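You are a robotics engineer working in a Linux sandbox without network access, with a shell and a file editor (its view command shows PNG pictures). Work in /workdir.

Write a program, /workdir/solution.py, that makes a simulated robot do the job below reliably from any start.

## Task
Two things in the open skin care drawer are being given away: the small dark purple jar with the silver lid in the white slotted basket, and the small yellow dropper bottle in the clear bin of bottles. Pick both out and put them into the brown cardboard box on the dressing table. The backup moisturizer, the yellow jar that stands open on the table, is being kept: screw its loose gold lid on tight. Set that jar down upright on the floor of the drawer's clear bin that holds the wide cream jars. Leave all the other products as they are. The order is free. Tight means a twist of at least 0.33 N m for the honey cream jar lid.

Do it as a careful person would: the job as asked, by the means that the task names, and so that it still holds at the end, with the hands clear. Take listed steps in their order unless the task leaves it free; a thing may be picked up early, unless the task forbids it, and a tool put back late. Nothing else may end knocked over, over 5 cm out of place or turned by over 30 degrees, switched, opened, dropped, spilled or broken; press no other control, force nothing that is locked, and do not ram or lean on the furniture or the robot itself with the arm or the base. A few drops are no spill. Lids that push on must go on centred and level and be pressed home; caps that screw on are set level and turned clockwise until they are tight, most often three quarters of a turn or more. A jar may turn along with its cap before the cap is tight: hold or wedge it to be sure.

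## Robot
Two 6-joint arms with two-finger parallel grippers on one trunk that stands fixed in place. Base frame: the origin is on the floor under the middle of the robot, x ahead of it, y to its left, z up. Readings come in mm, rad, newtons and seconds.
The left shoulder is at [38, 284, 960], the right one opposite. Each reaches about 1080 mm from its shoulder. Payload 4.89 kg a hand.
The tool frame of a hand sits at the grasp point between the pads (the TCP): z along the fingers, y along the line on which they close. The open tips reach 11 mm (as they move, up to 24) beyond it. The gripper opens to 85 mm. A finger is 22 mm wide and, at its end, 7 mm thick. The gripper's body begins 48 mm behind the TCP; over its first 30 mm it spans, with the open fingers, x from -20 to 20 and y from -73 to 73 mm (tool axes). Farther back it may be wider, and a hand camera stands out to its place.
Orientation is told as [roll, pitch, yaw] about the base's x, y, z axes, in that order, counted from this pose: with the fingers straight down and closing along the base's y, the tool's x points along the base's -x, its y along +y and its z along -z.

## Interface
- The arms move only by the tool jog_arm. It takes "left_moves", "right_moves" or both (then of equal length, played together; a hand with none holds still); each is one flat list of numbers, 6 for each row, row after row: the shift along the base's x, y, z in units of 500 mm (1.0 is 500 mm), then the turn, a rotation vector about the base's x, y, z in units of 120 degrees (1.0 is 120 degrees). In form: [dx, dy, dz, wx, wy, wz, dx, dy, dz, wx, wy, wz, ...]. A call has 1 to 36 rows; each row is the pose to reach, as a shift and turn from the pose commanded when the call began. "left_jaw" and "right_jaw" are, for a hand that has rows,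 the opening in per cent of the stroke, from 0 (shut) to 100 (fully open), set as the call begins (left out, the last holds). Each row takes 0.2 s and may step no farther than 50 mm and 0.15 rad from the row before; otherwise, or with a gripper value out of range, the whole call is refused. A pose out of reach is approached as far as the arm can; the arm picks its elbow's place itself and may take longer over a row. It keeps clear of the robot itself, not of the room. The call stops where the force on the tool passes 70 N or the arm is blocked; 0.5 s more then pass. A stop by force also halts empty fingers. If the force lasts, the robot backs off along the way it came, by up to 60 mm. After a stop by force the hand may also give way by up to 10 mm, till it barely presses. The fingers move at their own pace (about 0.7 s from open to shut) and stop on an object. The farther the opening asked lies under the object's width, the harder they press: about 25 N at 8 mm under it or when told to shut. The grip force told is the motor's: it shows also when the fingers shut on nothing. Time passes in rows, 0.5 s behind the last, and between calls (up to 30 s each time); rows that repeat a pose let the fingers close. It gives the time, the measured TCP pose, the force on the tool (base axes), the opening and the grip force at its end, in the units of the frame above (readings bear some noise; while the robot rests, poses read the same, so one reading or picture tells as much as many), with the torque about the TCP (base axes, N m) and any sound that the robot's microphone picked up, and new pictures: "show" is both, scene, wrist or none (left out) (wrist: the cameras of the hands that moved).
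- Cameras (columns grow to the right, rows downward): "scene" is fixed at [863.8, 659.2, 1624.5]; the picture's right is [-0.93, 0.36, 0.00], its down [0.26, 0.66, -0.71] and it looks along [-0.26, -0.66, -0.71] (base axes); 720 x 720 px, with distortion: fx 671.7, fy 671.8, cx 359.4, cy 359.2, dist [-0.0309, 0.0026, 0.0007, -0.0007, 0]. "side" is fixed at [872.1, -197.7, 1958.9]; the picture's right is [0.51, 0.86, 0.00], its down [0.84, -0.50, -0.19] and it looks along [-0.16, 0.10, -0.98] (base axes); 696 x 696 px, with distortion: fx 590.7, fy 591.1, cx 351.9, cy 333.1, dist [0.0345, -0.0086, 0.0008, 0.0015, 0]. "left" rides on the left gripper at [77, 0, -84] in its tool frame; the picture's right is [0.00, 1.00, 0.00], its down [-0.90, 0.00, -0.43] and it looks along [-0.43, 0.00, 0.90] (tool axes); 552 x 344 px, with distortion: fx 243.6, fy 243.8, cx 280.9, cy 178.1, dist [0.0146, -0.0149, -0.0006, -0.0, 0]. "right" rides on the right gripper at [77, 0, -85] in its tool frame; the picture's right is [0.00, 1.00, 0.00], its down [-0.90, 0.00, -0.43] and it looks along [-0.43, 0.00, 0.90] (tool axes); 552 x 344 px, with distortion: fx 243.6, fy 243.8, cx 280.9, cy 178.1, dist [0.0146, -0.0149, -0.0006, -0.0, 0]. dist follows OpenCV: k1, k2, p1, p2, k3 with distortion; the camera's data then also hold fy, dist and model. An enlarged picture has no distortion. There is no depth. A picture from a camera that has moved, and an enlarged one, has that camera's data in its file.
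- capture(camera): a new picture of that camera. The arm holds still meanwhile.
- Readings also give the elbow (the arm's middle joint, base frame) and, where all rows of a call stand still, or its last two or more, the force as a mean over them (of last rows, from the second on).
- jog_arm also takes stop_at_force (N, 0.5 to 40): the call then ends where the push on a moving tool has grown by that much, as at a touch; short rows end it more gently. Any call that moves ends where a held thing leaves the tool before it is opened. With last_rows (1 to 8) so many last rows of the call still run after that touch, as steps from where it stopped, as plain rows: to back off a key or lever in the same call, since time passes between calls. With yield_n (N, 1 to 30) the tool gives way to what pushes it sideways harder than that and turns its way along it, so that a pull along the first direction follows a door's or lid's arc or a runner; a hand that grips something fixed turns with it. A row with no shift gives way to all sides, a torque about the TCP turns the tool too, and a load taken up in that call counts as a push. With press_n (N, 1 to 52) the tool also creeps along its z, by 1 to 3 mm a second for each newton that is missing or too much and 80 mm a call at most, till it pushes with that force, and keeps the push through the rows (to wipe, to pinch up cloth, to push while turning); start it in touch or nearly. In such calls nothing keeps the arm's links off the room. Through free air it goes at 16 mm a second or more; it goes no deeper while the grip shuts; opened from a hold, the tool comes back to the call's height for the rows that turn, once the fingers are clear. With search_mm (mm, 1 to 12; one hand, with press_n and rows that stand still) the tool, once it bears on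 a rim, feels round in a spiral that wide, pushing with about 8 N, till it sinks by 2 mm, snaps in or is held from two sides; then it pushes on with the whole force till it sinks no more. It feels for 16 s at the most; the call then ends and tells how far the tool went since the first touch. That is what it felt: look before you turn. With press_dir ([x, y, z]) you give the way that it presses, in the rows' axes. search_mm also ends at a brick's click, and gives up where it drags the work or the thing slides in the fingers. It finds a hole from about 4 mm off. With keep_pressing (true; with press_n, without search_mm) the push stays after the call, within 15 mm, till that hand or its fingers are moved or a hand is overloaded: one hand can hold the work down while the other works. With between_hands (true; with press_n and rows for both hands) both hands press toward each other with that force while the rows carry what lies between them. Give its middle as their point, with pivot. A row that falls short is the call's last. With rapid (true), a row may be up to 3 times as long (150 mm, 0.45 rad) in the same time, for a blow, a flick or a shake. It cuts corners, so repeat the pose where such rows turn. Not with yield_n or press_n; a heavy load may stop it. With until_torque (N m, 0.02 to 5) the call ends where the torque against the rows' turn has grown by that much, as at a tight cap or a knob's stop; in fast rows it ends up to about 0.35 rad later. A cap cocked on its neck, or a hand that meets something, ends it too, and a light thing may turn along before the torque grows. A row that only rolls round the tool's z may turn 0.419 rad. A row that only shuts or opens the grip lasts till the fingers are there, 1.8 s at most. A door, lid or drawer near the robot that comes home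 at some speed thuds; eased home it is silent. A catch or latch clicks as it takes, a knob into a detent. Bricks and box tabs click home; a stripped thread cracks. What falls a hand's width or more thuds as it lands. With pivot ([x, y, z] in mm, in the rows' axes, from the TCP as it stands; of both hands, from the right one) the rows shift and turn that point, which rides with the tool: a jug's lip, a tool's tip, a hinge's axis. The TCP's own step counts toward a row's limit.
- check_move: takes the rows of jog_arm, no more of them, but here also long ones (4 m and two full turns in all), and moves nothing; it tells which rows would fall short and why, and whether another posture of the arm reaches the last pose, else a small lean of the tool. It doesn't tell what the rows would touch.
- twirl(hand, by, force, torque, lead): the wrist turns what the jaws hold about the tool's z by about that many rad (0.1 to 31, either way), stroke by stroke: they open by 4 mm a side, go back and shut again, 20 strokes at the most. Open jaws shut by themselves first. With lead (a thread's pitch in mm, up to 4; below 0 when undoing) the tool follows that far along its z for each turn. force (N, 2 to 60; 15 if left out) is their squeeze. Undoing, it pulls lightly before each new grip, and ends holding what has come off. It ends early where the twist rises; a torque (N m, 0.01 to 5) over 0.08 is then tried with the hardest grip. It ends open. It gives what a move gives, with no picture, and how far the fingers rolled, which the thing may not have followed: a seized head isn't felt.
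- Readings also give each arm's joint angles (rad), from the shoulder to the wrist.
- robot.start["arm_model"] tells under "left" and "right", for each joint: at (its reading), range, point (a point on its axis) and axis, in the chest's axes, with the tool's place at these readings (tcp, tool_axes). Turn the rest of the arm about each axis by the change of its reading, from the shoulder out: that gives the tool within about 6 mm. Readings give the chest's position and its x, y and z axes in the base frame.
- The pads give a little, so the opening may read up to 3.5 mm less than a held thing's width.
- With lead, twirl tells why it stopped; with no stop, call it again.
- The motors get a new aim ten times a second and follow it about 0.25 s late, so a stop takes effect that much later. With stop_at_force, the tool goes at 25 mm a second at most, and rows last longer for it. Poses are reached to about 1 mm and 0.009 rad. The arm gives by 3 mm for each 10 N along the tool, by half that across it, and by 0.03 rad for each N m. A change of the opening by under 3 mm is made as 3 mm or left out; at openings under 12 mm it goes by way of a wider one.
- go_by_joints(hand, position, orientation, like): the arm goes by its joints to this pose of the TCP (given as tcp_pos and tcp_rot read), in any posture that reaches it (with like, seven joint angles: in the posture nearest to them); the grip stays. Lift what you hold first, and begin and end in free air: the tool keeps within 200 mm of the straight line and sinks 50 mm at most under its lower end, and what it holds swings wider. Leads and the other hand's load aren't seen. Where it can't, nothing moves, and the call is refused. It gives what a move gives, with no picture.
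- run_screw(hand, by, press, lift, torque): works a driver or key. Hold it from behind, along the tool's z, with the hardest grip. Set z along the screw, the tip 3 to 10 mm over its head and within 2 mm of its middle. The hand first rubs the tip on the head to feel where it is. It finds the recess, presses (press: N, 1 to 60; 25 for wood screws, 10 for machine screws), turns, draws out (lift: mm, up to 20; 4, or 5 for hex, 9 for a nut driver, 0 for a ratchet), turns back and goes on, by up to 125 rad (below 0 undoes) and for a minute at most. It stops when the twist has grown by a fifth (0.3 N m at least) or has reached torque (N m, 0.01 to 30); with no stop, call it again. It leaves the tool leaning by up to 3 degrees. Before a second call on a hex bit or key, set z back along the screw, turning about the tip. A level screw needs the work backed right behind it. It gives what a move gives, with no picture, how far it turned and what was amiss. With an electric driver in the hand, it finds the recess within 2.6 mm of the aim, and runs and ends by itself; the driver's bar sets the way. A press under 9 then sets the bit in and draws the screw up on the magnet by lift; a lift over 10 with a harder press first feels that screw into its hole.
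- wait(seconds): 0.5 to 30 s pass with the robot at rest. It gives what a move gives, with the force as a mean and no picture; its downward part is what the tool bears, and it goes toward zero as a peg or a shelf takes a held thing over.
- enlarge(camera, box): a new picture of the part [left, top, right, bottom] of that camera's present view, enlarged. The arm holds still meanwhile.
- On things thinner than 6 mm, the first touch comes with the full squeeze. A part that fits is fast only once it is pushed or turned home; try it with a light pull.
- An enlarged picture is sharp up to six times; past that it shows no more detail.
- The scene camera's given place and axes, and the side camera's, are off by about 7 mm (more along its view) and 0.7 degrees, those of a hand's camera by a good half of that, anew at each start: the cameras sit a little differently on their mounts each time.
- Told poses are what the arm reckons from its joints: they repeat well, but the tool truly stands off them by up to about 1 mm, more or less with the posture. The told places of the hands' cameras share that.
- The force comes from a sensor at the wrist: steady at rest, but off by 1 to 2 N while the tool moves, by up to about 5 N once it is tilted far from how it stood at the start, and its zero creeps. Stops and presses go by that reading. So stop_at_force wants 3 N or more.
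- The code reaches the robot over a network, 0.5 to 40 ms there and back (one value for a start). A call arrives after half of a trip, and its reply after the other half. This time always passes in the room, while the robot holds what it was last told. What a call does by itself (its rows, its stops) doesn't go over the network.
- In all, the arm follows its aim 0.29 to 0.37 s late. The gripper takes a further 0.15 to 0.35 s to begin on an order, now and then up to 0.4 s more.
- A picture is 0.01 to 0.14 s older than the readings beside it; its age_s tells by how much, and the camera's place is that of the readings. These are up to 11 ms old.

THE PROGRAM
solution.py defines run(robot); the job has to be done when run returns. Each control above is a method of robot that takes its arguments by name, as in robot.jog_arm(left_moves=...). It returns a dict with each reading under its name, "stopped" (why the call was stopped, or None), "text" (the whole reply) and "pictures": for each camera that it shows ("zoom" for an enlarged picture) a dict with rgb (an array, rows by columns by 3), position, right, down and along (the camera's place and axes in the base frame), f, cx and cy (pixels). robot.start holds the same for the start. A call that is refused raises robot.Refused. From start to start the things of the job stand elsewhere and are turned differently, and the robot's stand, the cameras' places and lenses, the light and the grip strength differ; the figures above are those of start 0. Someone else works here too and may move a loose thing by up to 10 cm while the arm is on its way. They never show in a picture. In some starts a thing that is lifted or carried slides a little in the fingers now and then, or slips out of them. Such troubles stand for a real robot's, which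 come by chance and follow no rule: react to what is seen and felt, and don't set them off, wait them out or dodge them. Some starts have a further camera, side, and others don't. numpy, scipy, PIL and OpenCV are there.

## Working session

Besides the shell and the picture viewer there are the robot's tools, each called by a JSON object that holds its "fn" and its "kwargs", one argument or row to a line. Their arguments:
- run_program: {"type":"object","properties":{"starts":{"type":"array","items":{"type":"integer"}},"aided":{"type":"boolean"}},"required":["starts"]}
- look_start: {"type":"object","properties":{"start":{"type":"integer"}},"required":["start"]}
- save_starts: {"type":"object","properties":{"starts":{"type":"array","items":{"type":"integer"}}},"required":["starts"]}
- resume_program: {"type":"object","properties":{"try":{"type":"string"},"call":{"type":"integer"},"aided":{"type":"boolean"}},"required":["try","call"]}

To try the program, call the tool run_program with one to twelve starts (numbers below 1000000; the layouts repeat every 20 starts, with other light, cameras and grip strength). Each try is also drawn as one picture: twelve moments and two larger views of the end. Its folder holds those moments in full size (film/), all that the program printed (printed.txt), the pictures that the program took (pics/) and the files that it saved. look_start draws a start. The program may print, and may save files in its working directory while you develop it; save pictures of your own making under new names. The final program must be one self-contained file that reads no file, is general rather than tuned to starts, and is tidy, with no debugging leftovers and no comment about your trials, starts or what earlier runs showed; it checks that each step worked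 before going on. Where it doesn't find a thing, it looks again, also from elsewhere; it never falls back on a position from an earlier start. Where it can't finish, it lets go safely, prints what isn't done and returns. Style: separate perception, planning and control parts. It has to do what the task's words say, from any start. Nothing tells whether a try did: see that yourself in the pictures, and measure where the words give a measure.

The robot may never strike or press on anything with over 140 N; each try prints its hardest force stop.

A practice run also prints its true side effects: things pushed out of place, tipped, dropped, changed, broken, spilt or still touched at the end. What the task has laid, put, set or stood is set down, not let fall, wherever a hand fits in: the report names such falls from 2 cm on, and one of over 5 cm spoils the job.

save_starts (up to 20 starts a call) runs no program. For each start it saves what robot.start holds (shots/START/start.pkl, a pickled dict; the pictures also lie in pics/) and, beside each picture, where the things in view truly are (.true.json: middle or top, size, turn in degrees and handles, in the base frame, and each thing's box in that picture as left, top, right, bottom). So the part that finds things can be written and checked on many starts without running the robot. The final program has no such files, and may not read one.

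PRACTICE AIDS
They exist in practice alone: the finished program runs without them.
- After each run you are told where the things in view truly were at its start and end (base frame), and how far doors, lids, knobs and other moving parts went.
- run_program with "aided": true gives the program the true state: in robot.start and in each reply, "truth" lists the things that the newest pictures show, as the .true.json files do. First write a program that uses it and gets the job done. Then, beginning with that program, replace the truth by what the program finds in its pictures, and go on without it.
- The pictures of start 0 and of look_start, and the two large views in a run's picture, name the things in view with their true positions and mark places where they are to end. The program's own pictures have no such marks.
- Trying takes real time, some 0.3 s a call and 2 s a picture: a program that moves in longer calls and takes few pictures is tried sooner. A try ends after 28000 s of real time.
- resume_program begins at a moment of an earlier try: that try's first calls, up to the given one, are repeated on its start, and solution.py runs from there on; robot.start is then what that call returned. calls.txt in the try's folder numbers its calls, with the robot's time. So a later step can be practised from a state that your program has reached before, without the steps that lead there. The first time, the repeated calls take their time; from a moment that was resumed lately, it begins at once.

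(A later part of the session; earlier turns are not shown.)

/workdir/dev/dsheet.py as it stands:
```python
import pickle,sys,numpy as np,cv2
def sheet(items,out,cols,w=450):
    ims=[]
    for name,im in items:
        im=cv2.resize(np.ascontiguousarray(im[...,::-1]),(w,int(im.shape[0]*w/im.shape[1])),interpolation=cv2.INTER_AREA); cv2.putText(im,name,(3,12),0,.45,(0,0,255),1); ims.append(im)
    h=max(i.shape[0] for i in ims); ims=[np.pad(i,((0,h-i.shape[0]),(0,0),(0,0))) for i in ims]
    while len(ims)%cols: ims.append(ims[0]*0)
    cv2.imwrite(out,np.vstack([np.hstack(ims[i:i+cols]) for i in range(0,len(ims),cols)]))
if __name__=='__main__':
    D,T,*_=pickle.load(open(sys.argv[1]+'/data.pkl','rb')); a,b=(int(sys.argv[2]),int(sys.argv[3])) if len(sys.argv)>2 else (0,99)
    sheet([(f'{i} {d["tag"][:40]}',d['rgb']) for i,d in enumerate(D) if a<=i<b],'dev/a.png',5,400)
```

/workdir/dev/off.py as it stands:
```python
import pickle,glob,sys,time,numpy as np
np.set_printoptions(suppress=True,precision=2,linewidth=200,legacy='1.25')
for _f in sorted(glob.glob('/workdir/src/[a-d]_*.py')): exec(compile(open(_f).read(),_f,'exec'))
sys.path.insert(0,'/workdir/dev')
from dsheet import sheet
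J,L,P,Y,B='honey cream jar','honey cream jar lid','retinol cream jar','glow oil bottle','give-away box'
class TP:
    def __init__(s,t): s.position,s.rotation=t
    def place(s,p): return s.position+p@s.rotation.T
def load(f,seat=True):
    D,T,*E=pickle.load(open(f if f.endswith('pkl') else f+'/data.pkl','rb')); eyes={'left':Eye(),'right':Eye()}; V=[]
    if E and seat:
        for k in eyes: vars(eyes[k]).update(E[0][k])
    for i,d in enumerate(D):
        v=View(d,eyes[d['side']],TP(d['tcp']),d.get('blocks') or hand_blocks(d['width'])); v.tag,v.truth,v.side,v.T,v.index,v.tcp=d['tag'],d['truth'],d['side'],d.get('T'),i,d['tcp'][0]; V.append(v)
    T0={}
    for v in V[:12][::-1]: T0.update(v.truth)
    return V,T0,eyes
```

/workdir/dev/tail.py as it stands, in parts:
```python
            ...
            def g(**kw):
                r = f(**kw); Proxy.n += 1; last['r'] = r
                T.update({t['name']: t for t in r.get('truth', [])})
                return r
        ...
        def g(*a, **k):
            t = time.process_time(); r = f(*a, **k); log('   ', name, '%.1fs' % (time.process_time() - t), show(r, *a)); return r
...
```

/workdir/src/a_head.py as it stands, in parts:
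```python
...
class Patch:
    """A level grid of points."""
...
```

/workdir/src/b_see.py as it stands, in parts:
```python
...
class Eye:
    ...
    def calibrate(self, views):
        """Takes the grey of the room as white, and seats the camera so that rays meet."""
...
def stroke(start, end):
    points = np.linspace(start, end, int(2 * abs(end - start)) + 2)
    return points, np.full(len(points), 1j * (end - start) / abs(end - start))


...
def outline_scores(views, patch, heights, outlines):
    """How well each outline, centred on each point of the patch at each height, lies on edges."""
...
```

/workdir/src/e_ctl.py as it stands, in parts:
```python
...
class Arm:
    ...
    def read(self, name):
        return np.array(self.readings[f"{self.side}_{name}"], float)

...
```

View /workdir/dev/a.png

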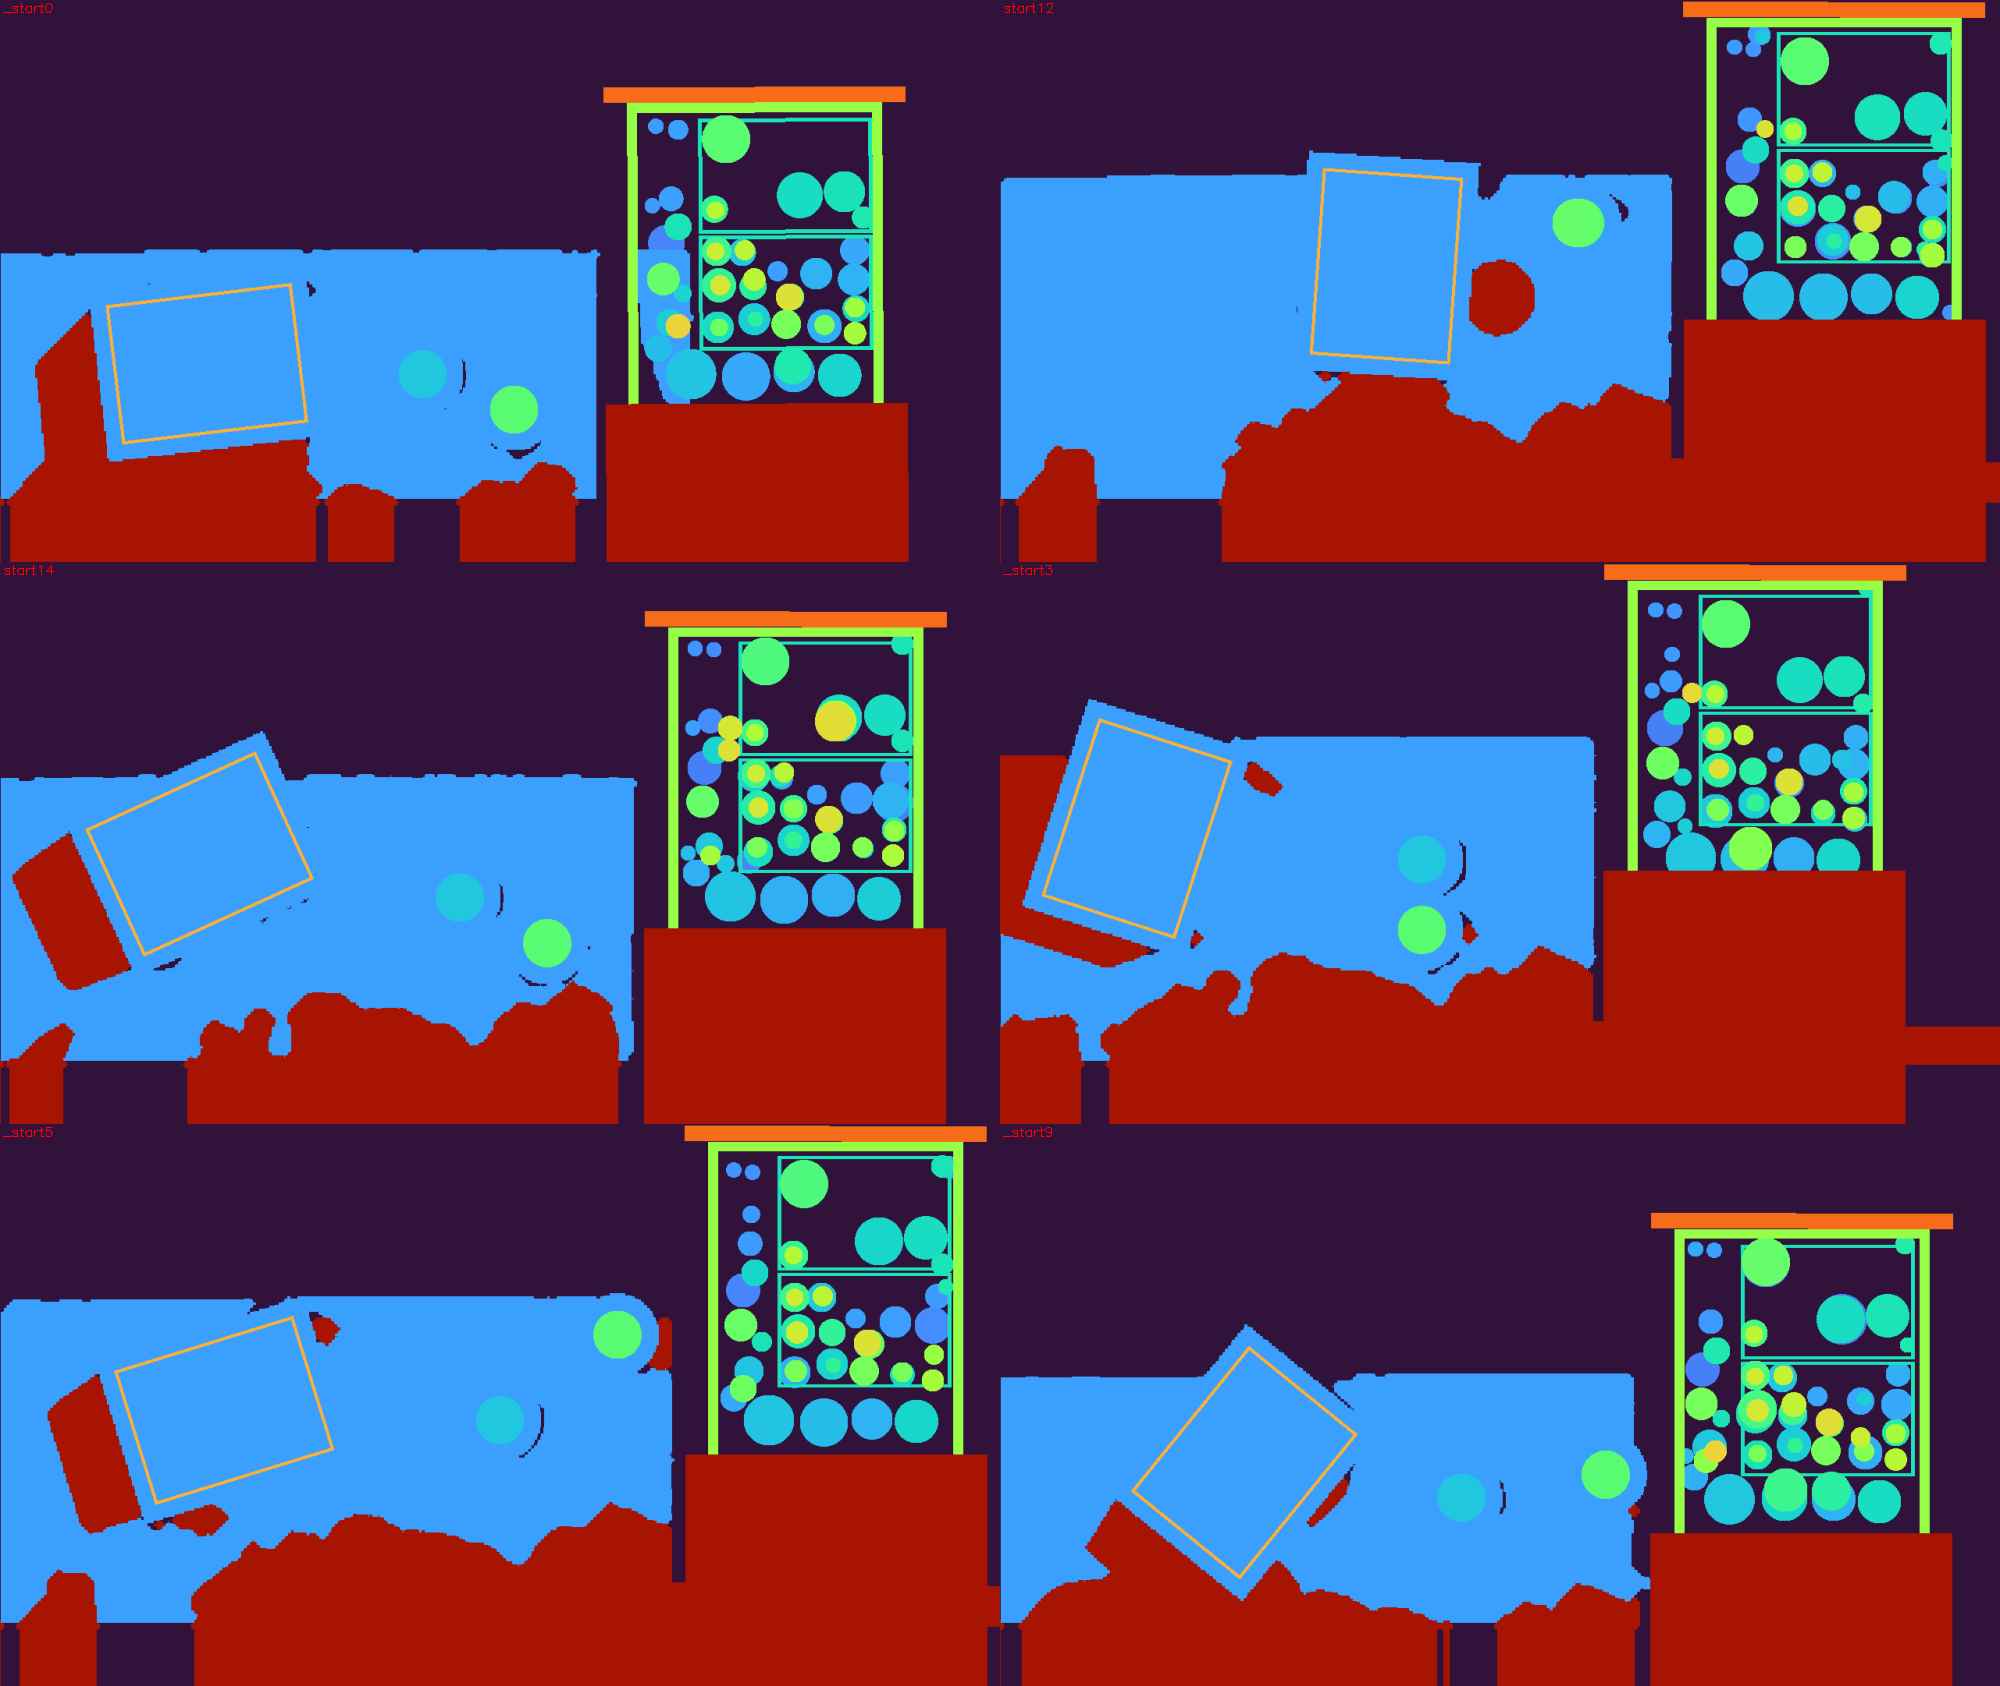

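View /workdir/dev/b.png

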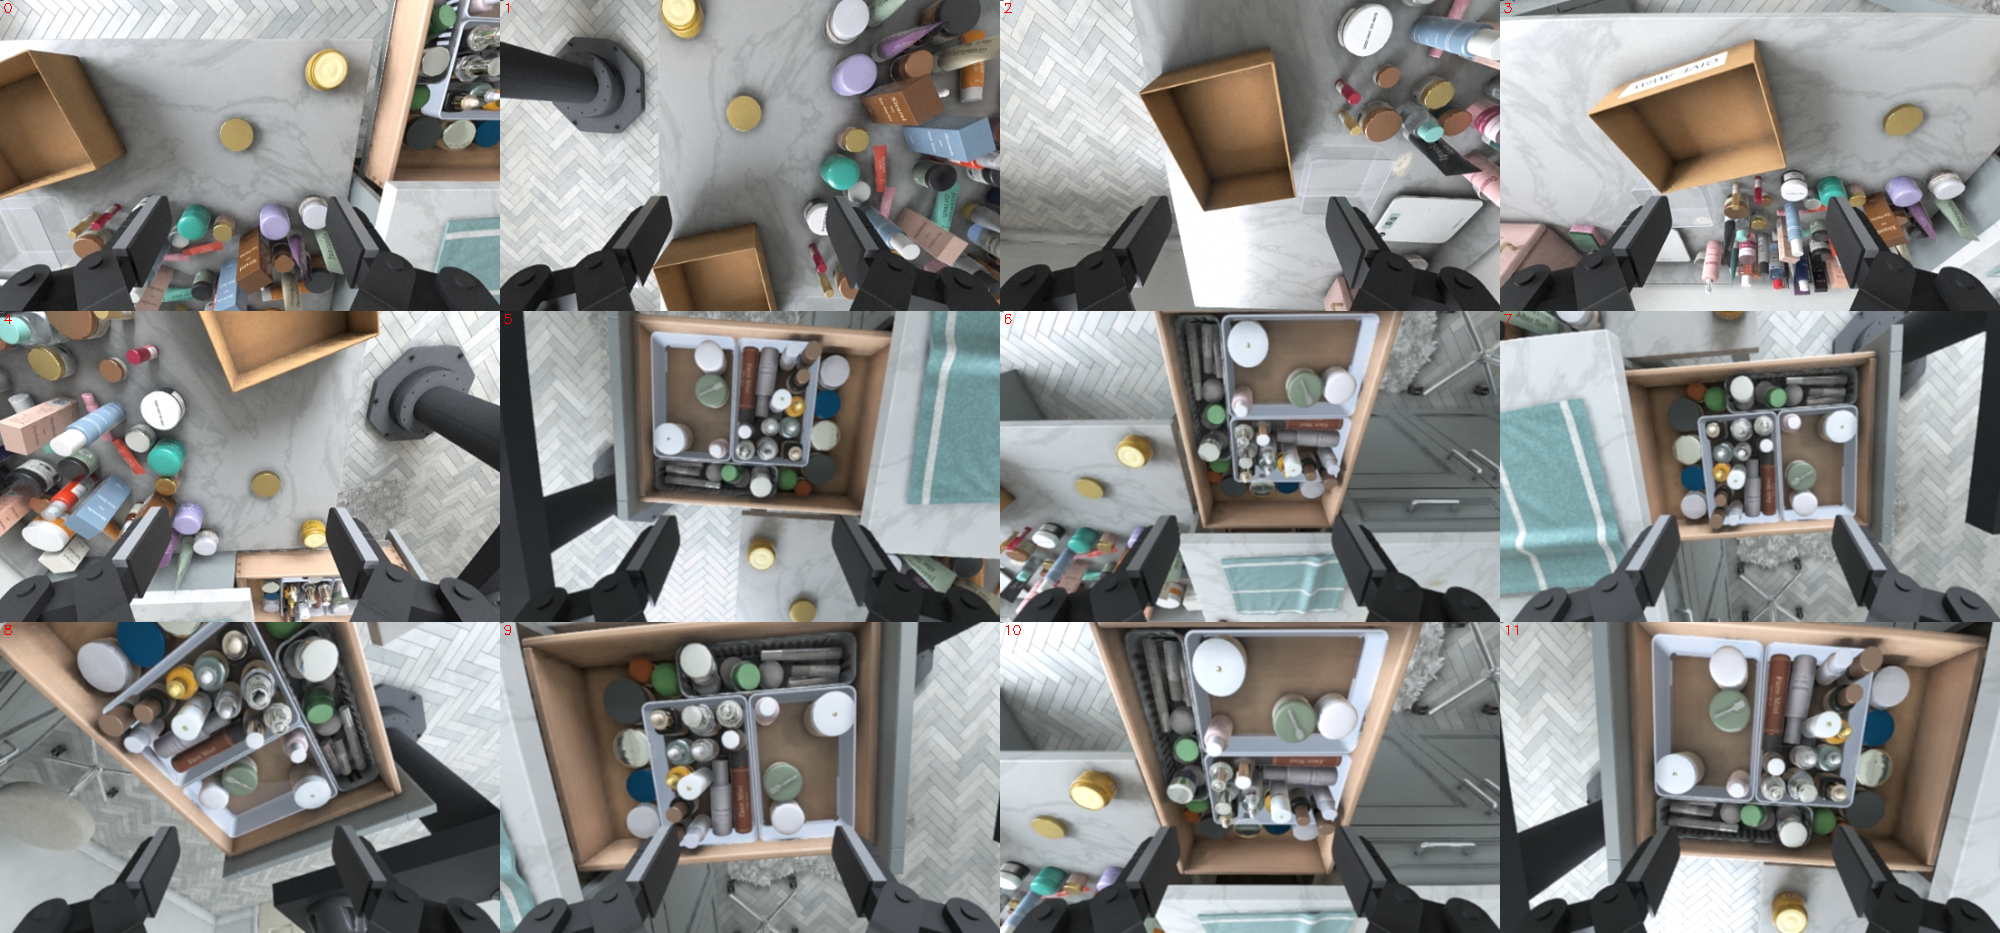

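```bash
cd /workdir; cat > dev/t13.py <<'E'
exec(open('/workdir/dev/off.py').read())
acc={}
for f in sorted(glob.glob('runs/014_*')):
    V,T,e=load(f,False); o=np.array(T['cream bin'].get('top',T['cream bin'].get('centre'))[:2]); Lv=V[5:12]; e['left'].calibrate(Lv)
    print(f,T['cream bin'],e['left'].shift)
    zs=np.arange(728,915,1.)
    p=Patch(o+[100,0],(250,0.1),1.); S=outline_scores(Lv,p,zs,[stroke(-90j,90j)])[:,0,:,1]; acc.setdefault('x',[]).append((S,zs,p.xy[:,0,0]-o[0]))
    p=Patch(o+[0,-33],(0.1,200),1.); S=outline_scores(Lv,p,zs,[stroke(-55,55)])[:,0,1]; acc.setdefault('y cream',[]).append((S,zs,p.xy[0,:,1]-o[1]))
ims=[]
for k,a in acc.items():
    S=np.mean([x[0] for x in a],0); zs,g=a[0][1:]
    pk=np.argwhere((S==ndimage.maximum_filter(S,(11,3)))&(S>.36)); print(k,sorted([(g[j],zs[i],round(float(S[i,j]),2)) for i,j in pk]))
    ims.append((k,np.dstack([cv2.resize(np.clip(S[::-1]*350,0,255).astype(np.uint8),None,fx=4,fy=3,interpolation=0)]*3)))
sheet(ims,'dev/a.png',1,1800)
E
python dev/t13.py
```

```text
runs/014_start0 {'name': 'cream bin', 'top': [618.0, 285.0, 734.0], 'size': [217.0, 143.0], 'yaw': -90.0} [ 2.44 -2.57  0.12]
runs/014_start12 {'name': 'cream bin', 'top': [518.0, 385.0, 734.0], 'size': [217.0, 143.0], 'yaw': -90.0} [-3.54 -2.58 -1.57]
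runs/014_start14 {'name': 'cream bin', 'top': [568.0, 335.0, 734.0], 'size': [217.0, 143.0], 'yaw': -90.0} [-1.92 -2.02 10.93]
runs/014_start3 {'name': 'cream bin', 'top': [518.0, 285.0, 734.0], 'size': [217.0, 143.0], 'yaw': -90.0} [ 2.68 -2.55 -2.12]
runs/014_start5 {'name': 'cream bin', 'top': [518.0, 385.0, 734.0], 'size': [217.0, 143.0], 'yaw': -90.0} [ 3.66  0.17 -1.58]
runs/014_start9 {'name': 'cream bin', 'centre': [618.0, 335.0, 757.0], 'size': [227.0, 153.0, 54.0], 'yaw': -90.0, 'tilt': 0, 'foot_top_z': [730.0, 784.0]} [-0.18  4.53  0.24]
x [(-150.0, 754.0, 0.38), (-149.0, 764.0, 0.38), (-144.0, 769.0, 0.4), (-142.0, 770.0, 0.4), (-141.0, 737.0, 0.42), (-139.0, 773.0, 0.4), (-137.0, 743.0, 0.42), (-136.0, 785.0, 0.4), (-134.0, 749.0, 0.43), (-133.0, 728.0, 0.52), (-133.0, 789.0, 0.38), (-132.0, 752.0, 0.44), (-132.0, 821.0, 0.39), (-131.0, 729.0, 0.52), (-130.0, 739.0, 0.5), (-128.0, 794.0, 0.43), (-128.0, 826.0, 0.45), (-126.0, 751.0, 0.48), (-124.0, 799.0, 0.43), (-123.0, 766.0, 0.53), (-122.0, 758.0, 0.51), (-121.0, 836.0, 0.4), (-120.0, 740.0, 0.53), (-119.0, 776.0, 0.58), (-118.0, 765.0, 0.47), (-117.0, 842.0, 0.44), (-115.0, 749.0, 0.49), (-115.0, 781.0, 0.62), (-115.0, 817.0, 0.42), (-113.0, 773.0, 0.5), (-113.0, 820.0, 0.44), (-112.0, 849.0, 0.53), (-111.0, 788.0, 0.6), (-110.0, 778.0, 0.53), (-109.0, 768.0, 0.48), (-108.0, 792.0, 0.59), (-107.0, 830.0, 0.47), (-102.0, 793.0, 0.58), (-101.0, 731.0, 0.52), (-101.0, 805.0, 0.67), (-99.0, 799.0, 0.63), (-97.0, 740.0, 0.5), (-97.0, 789.0, 0.5), (-94.0, 851.0, 0.8), (-93.0, 822.0, 0.58), (-90.0, 755.0, 0.55), (-90.0, 815.0, 0.65), (-87.0, 806.0, 0.56), (-87.0, 829.0, 0.62), (-86.0, 863.0, 0.57), (-85.0, 824.0, 0.61), (-83.0, 814.0, 0.64), (-81.0, 871.0, 0.63), (-80.0, 775.0, 0.71), (-80.0, 833.0, 0.61), (-79.0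, 846.0, 0.5), (-78.0, 825.0, 0.6), (-77.0, 783.0, 0.78), (-72.0, 730.0, 0.41), (-72.0, 858.0, 0.46), (-72.0, 885.0, 0.42), (-71.0, 839.0, 0.49), (-70.0, 798.0, 0.59), (-70.0, 821.0, 0.4), (-67.0, 732.0, 0.51), (-67.0, 743.0, 0.5), (-67.0, 870.0, 0.41), (-63.0, 813.0, 0.41), (-63.0, 873.0, 0.4), (-61.0, 856.0, 0.41), (-59.0, 822.0, 0.41), (-58.0, 877.0, 0.45), (-56.0, 829.0, 0.39), (-53.0, 836.0, 0.42), (-52.0, 881.0, 0.39), (-50.0, 842.0, 0.4), (-50.0, 892.0, 0.41), (-48.0, 844.0, 0.4), (-45.0, 853.0, 0.41), (68.0, 739.0, 0.57), (68.0, 755.0, 0.52), (68.0, 772.0, 0.41), (68.0, 792.0, 0.44), (70.0, 802.0, 0.4), (73.0, 783.0, 0.68), (73.0, 797.0, 0.49), (76.0, 728.0, 0.43), (76.0, 776.0, 0.54), (76.0, 791.0, 0.57), (77.0, 817.0, 0.4), (78.0, 774.0, 0.47), (79.0, 738.0, 0.38), (80.0, 769.0, 0.58), (81.0, 739.0, 0.37), (81.0, 783.0, 0.78), (81.0, 798.0, 0.49), (84.0, 806.0, 0.45), (86.0, 757.0, 0.55), (86.0, 773.0, 0.49), (120.0, 760.0, 0.37), (230.0, 784.0, 0.59), (270.0, 907.0, 0.37), (293.0, 873.0, 0.43), (298.0, 868.0, 0.47), (307.0, 791.0, 0.36), (312.0, 887.0, 0.62), (313.0, 781.0, 0.38), (314.0, 858.0, 0.74), (321.0, 761.0, 0.36), (321.0, 770.0, 0.38), (323.0, 758.0, 0.37), (325.0, 755.0, 0.37), (325.0, 837.0, 0.51), (328.0, 833.0, 0.53), (331.0, 762.0, 0.38), (331.0, 780.0, 0.37), (333.0, 752.0, 0.39), (333.0, 827.0, 0.57), (340.0, 902.0, 0.45), (342.0, 730.0, 0.37), (342.0, 744.0, 0.41), (342.0, 901.0, 0.45), (345.0, 813.0, 0.54), (346.0, 739.0, 0.41), (350.0, 729.0, 0.43), (350.0, 817.0, 0.54), (350.0, 893.0, 0.51)]
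y cream [(-233.0, 736.0, 0.4), (-223.0, 729.0, 0.4), (-222.0, 756.0, 0.43), (-209.0, 728.0, 0.52), (-209.0, 745.0, 0.54), (-206.0, 783.0, 0.69), (-201.0, 801.0, 0.64), (-200.0, 736.0, 0.48), (-200.0, 793.0, 0.59), (-197.0, 812.0, 0.61), (-196.0, 755.0, 0.53), (-191.0, 822.0, 0.49), (-188.0, 783.0, 0.59), (-188.0, 814.0, 0.78), (-187.0, 771.0, 0.6), (-182.0, 833.0, 0.65), (-181.0, 795.0, 0.61), (-175.0, 757.0, 0.57), (-175.0, 782.0, 0.39), (-175.0, 836.0, 0.58), (-172.0, 853.0, 0.5), (-171.0, 842.0, 0.58), (-168.0, 819.0, 0.49), (-167.0, 799.0, 0.4), (-161.0, 833.0, 0.44), (-161.0, 859.0, 0.48), (-159.0, 759.0, 0.55), (-136.0, 899.0, 0.38), (-133.0, 754.0, 0.43), (-132.0, 730.0, 0.4), (-119.0, 752.0, 0.59), (-118.0, 780.0, 0.8), (-112.0, 801.0, 0.55), (-110.0, 785.0, 0.8), (-106.0, 822.0, 0.51), (84.0, 879.0, 0.36), (87.0, 848.0, 0.38), (93.0, 849.0, 0.4), (95.0, 833.0, 0.39), (96.0, 859.0, 0.48), (97.0, 820.0, 0.37), (100.0, 844.0, 0.49), (101.0, 835.0, 0.48), (104.0, 849.0, 0.49), (105.0, 836.0, 0.6), (111.0, 827.0, 0.57), (112.0, 786.0, 0.7), (115.0, 796.0, 0.38), (115.0, 810.0, 0.58), (118.0, 813.0, 0.77), (122.0, 759.0, 0.51), (123.0, 816.0, 0.63), (126.0, 759.0, 0.46), (128.0, 795.0, 0.65), (128.0, 811.0, 0.56), (129.0, 742.0, 0.46), (130.0, 803.0, 0.55), (131.0, 767.0, 0.4), (134.0, 776.0, 0.52), (136.0, 793.0, 0.5), (137.0, 736.0, 0.47), (139.0, 751.0, 0.42), (146.0, 763.0, 0.43), (147.0, 740.0, 0.4), (151.0, 749.0, 0.41), (159.0, 733.0, 0.41)]
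```

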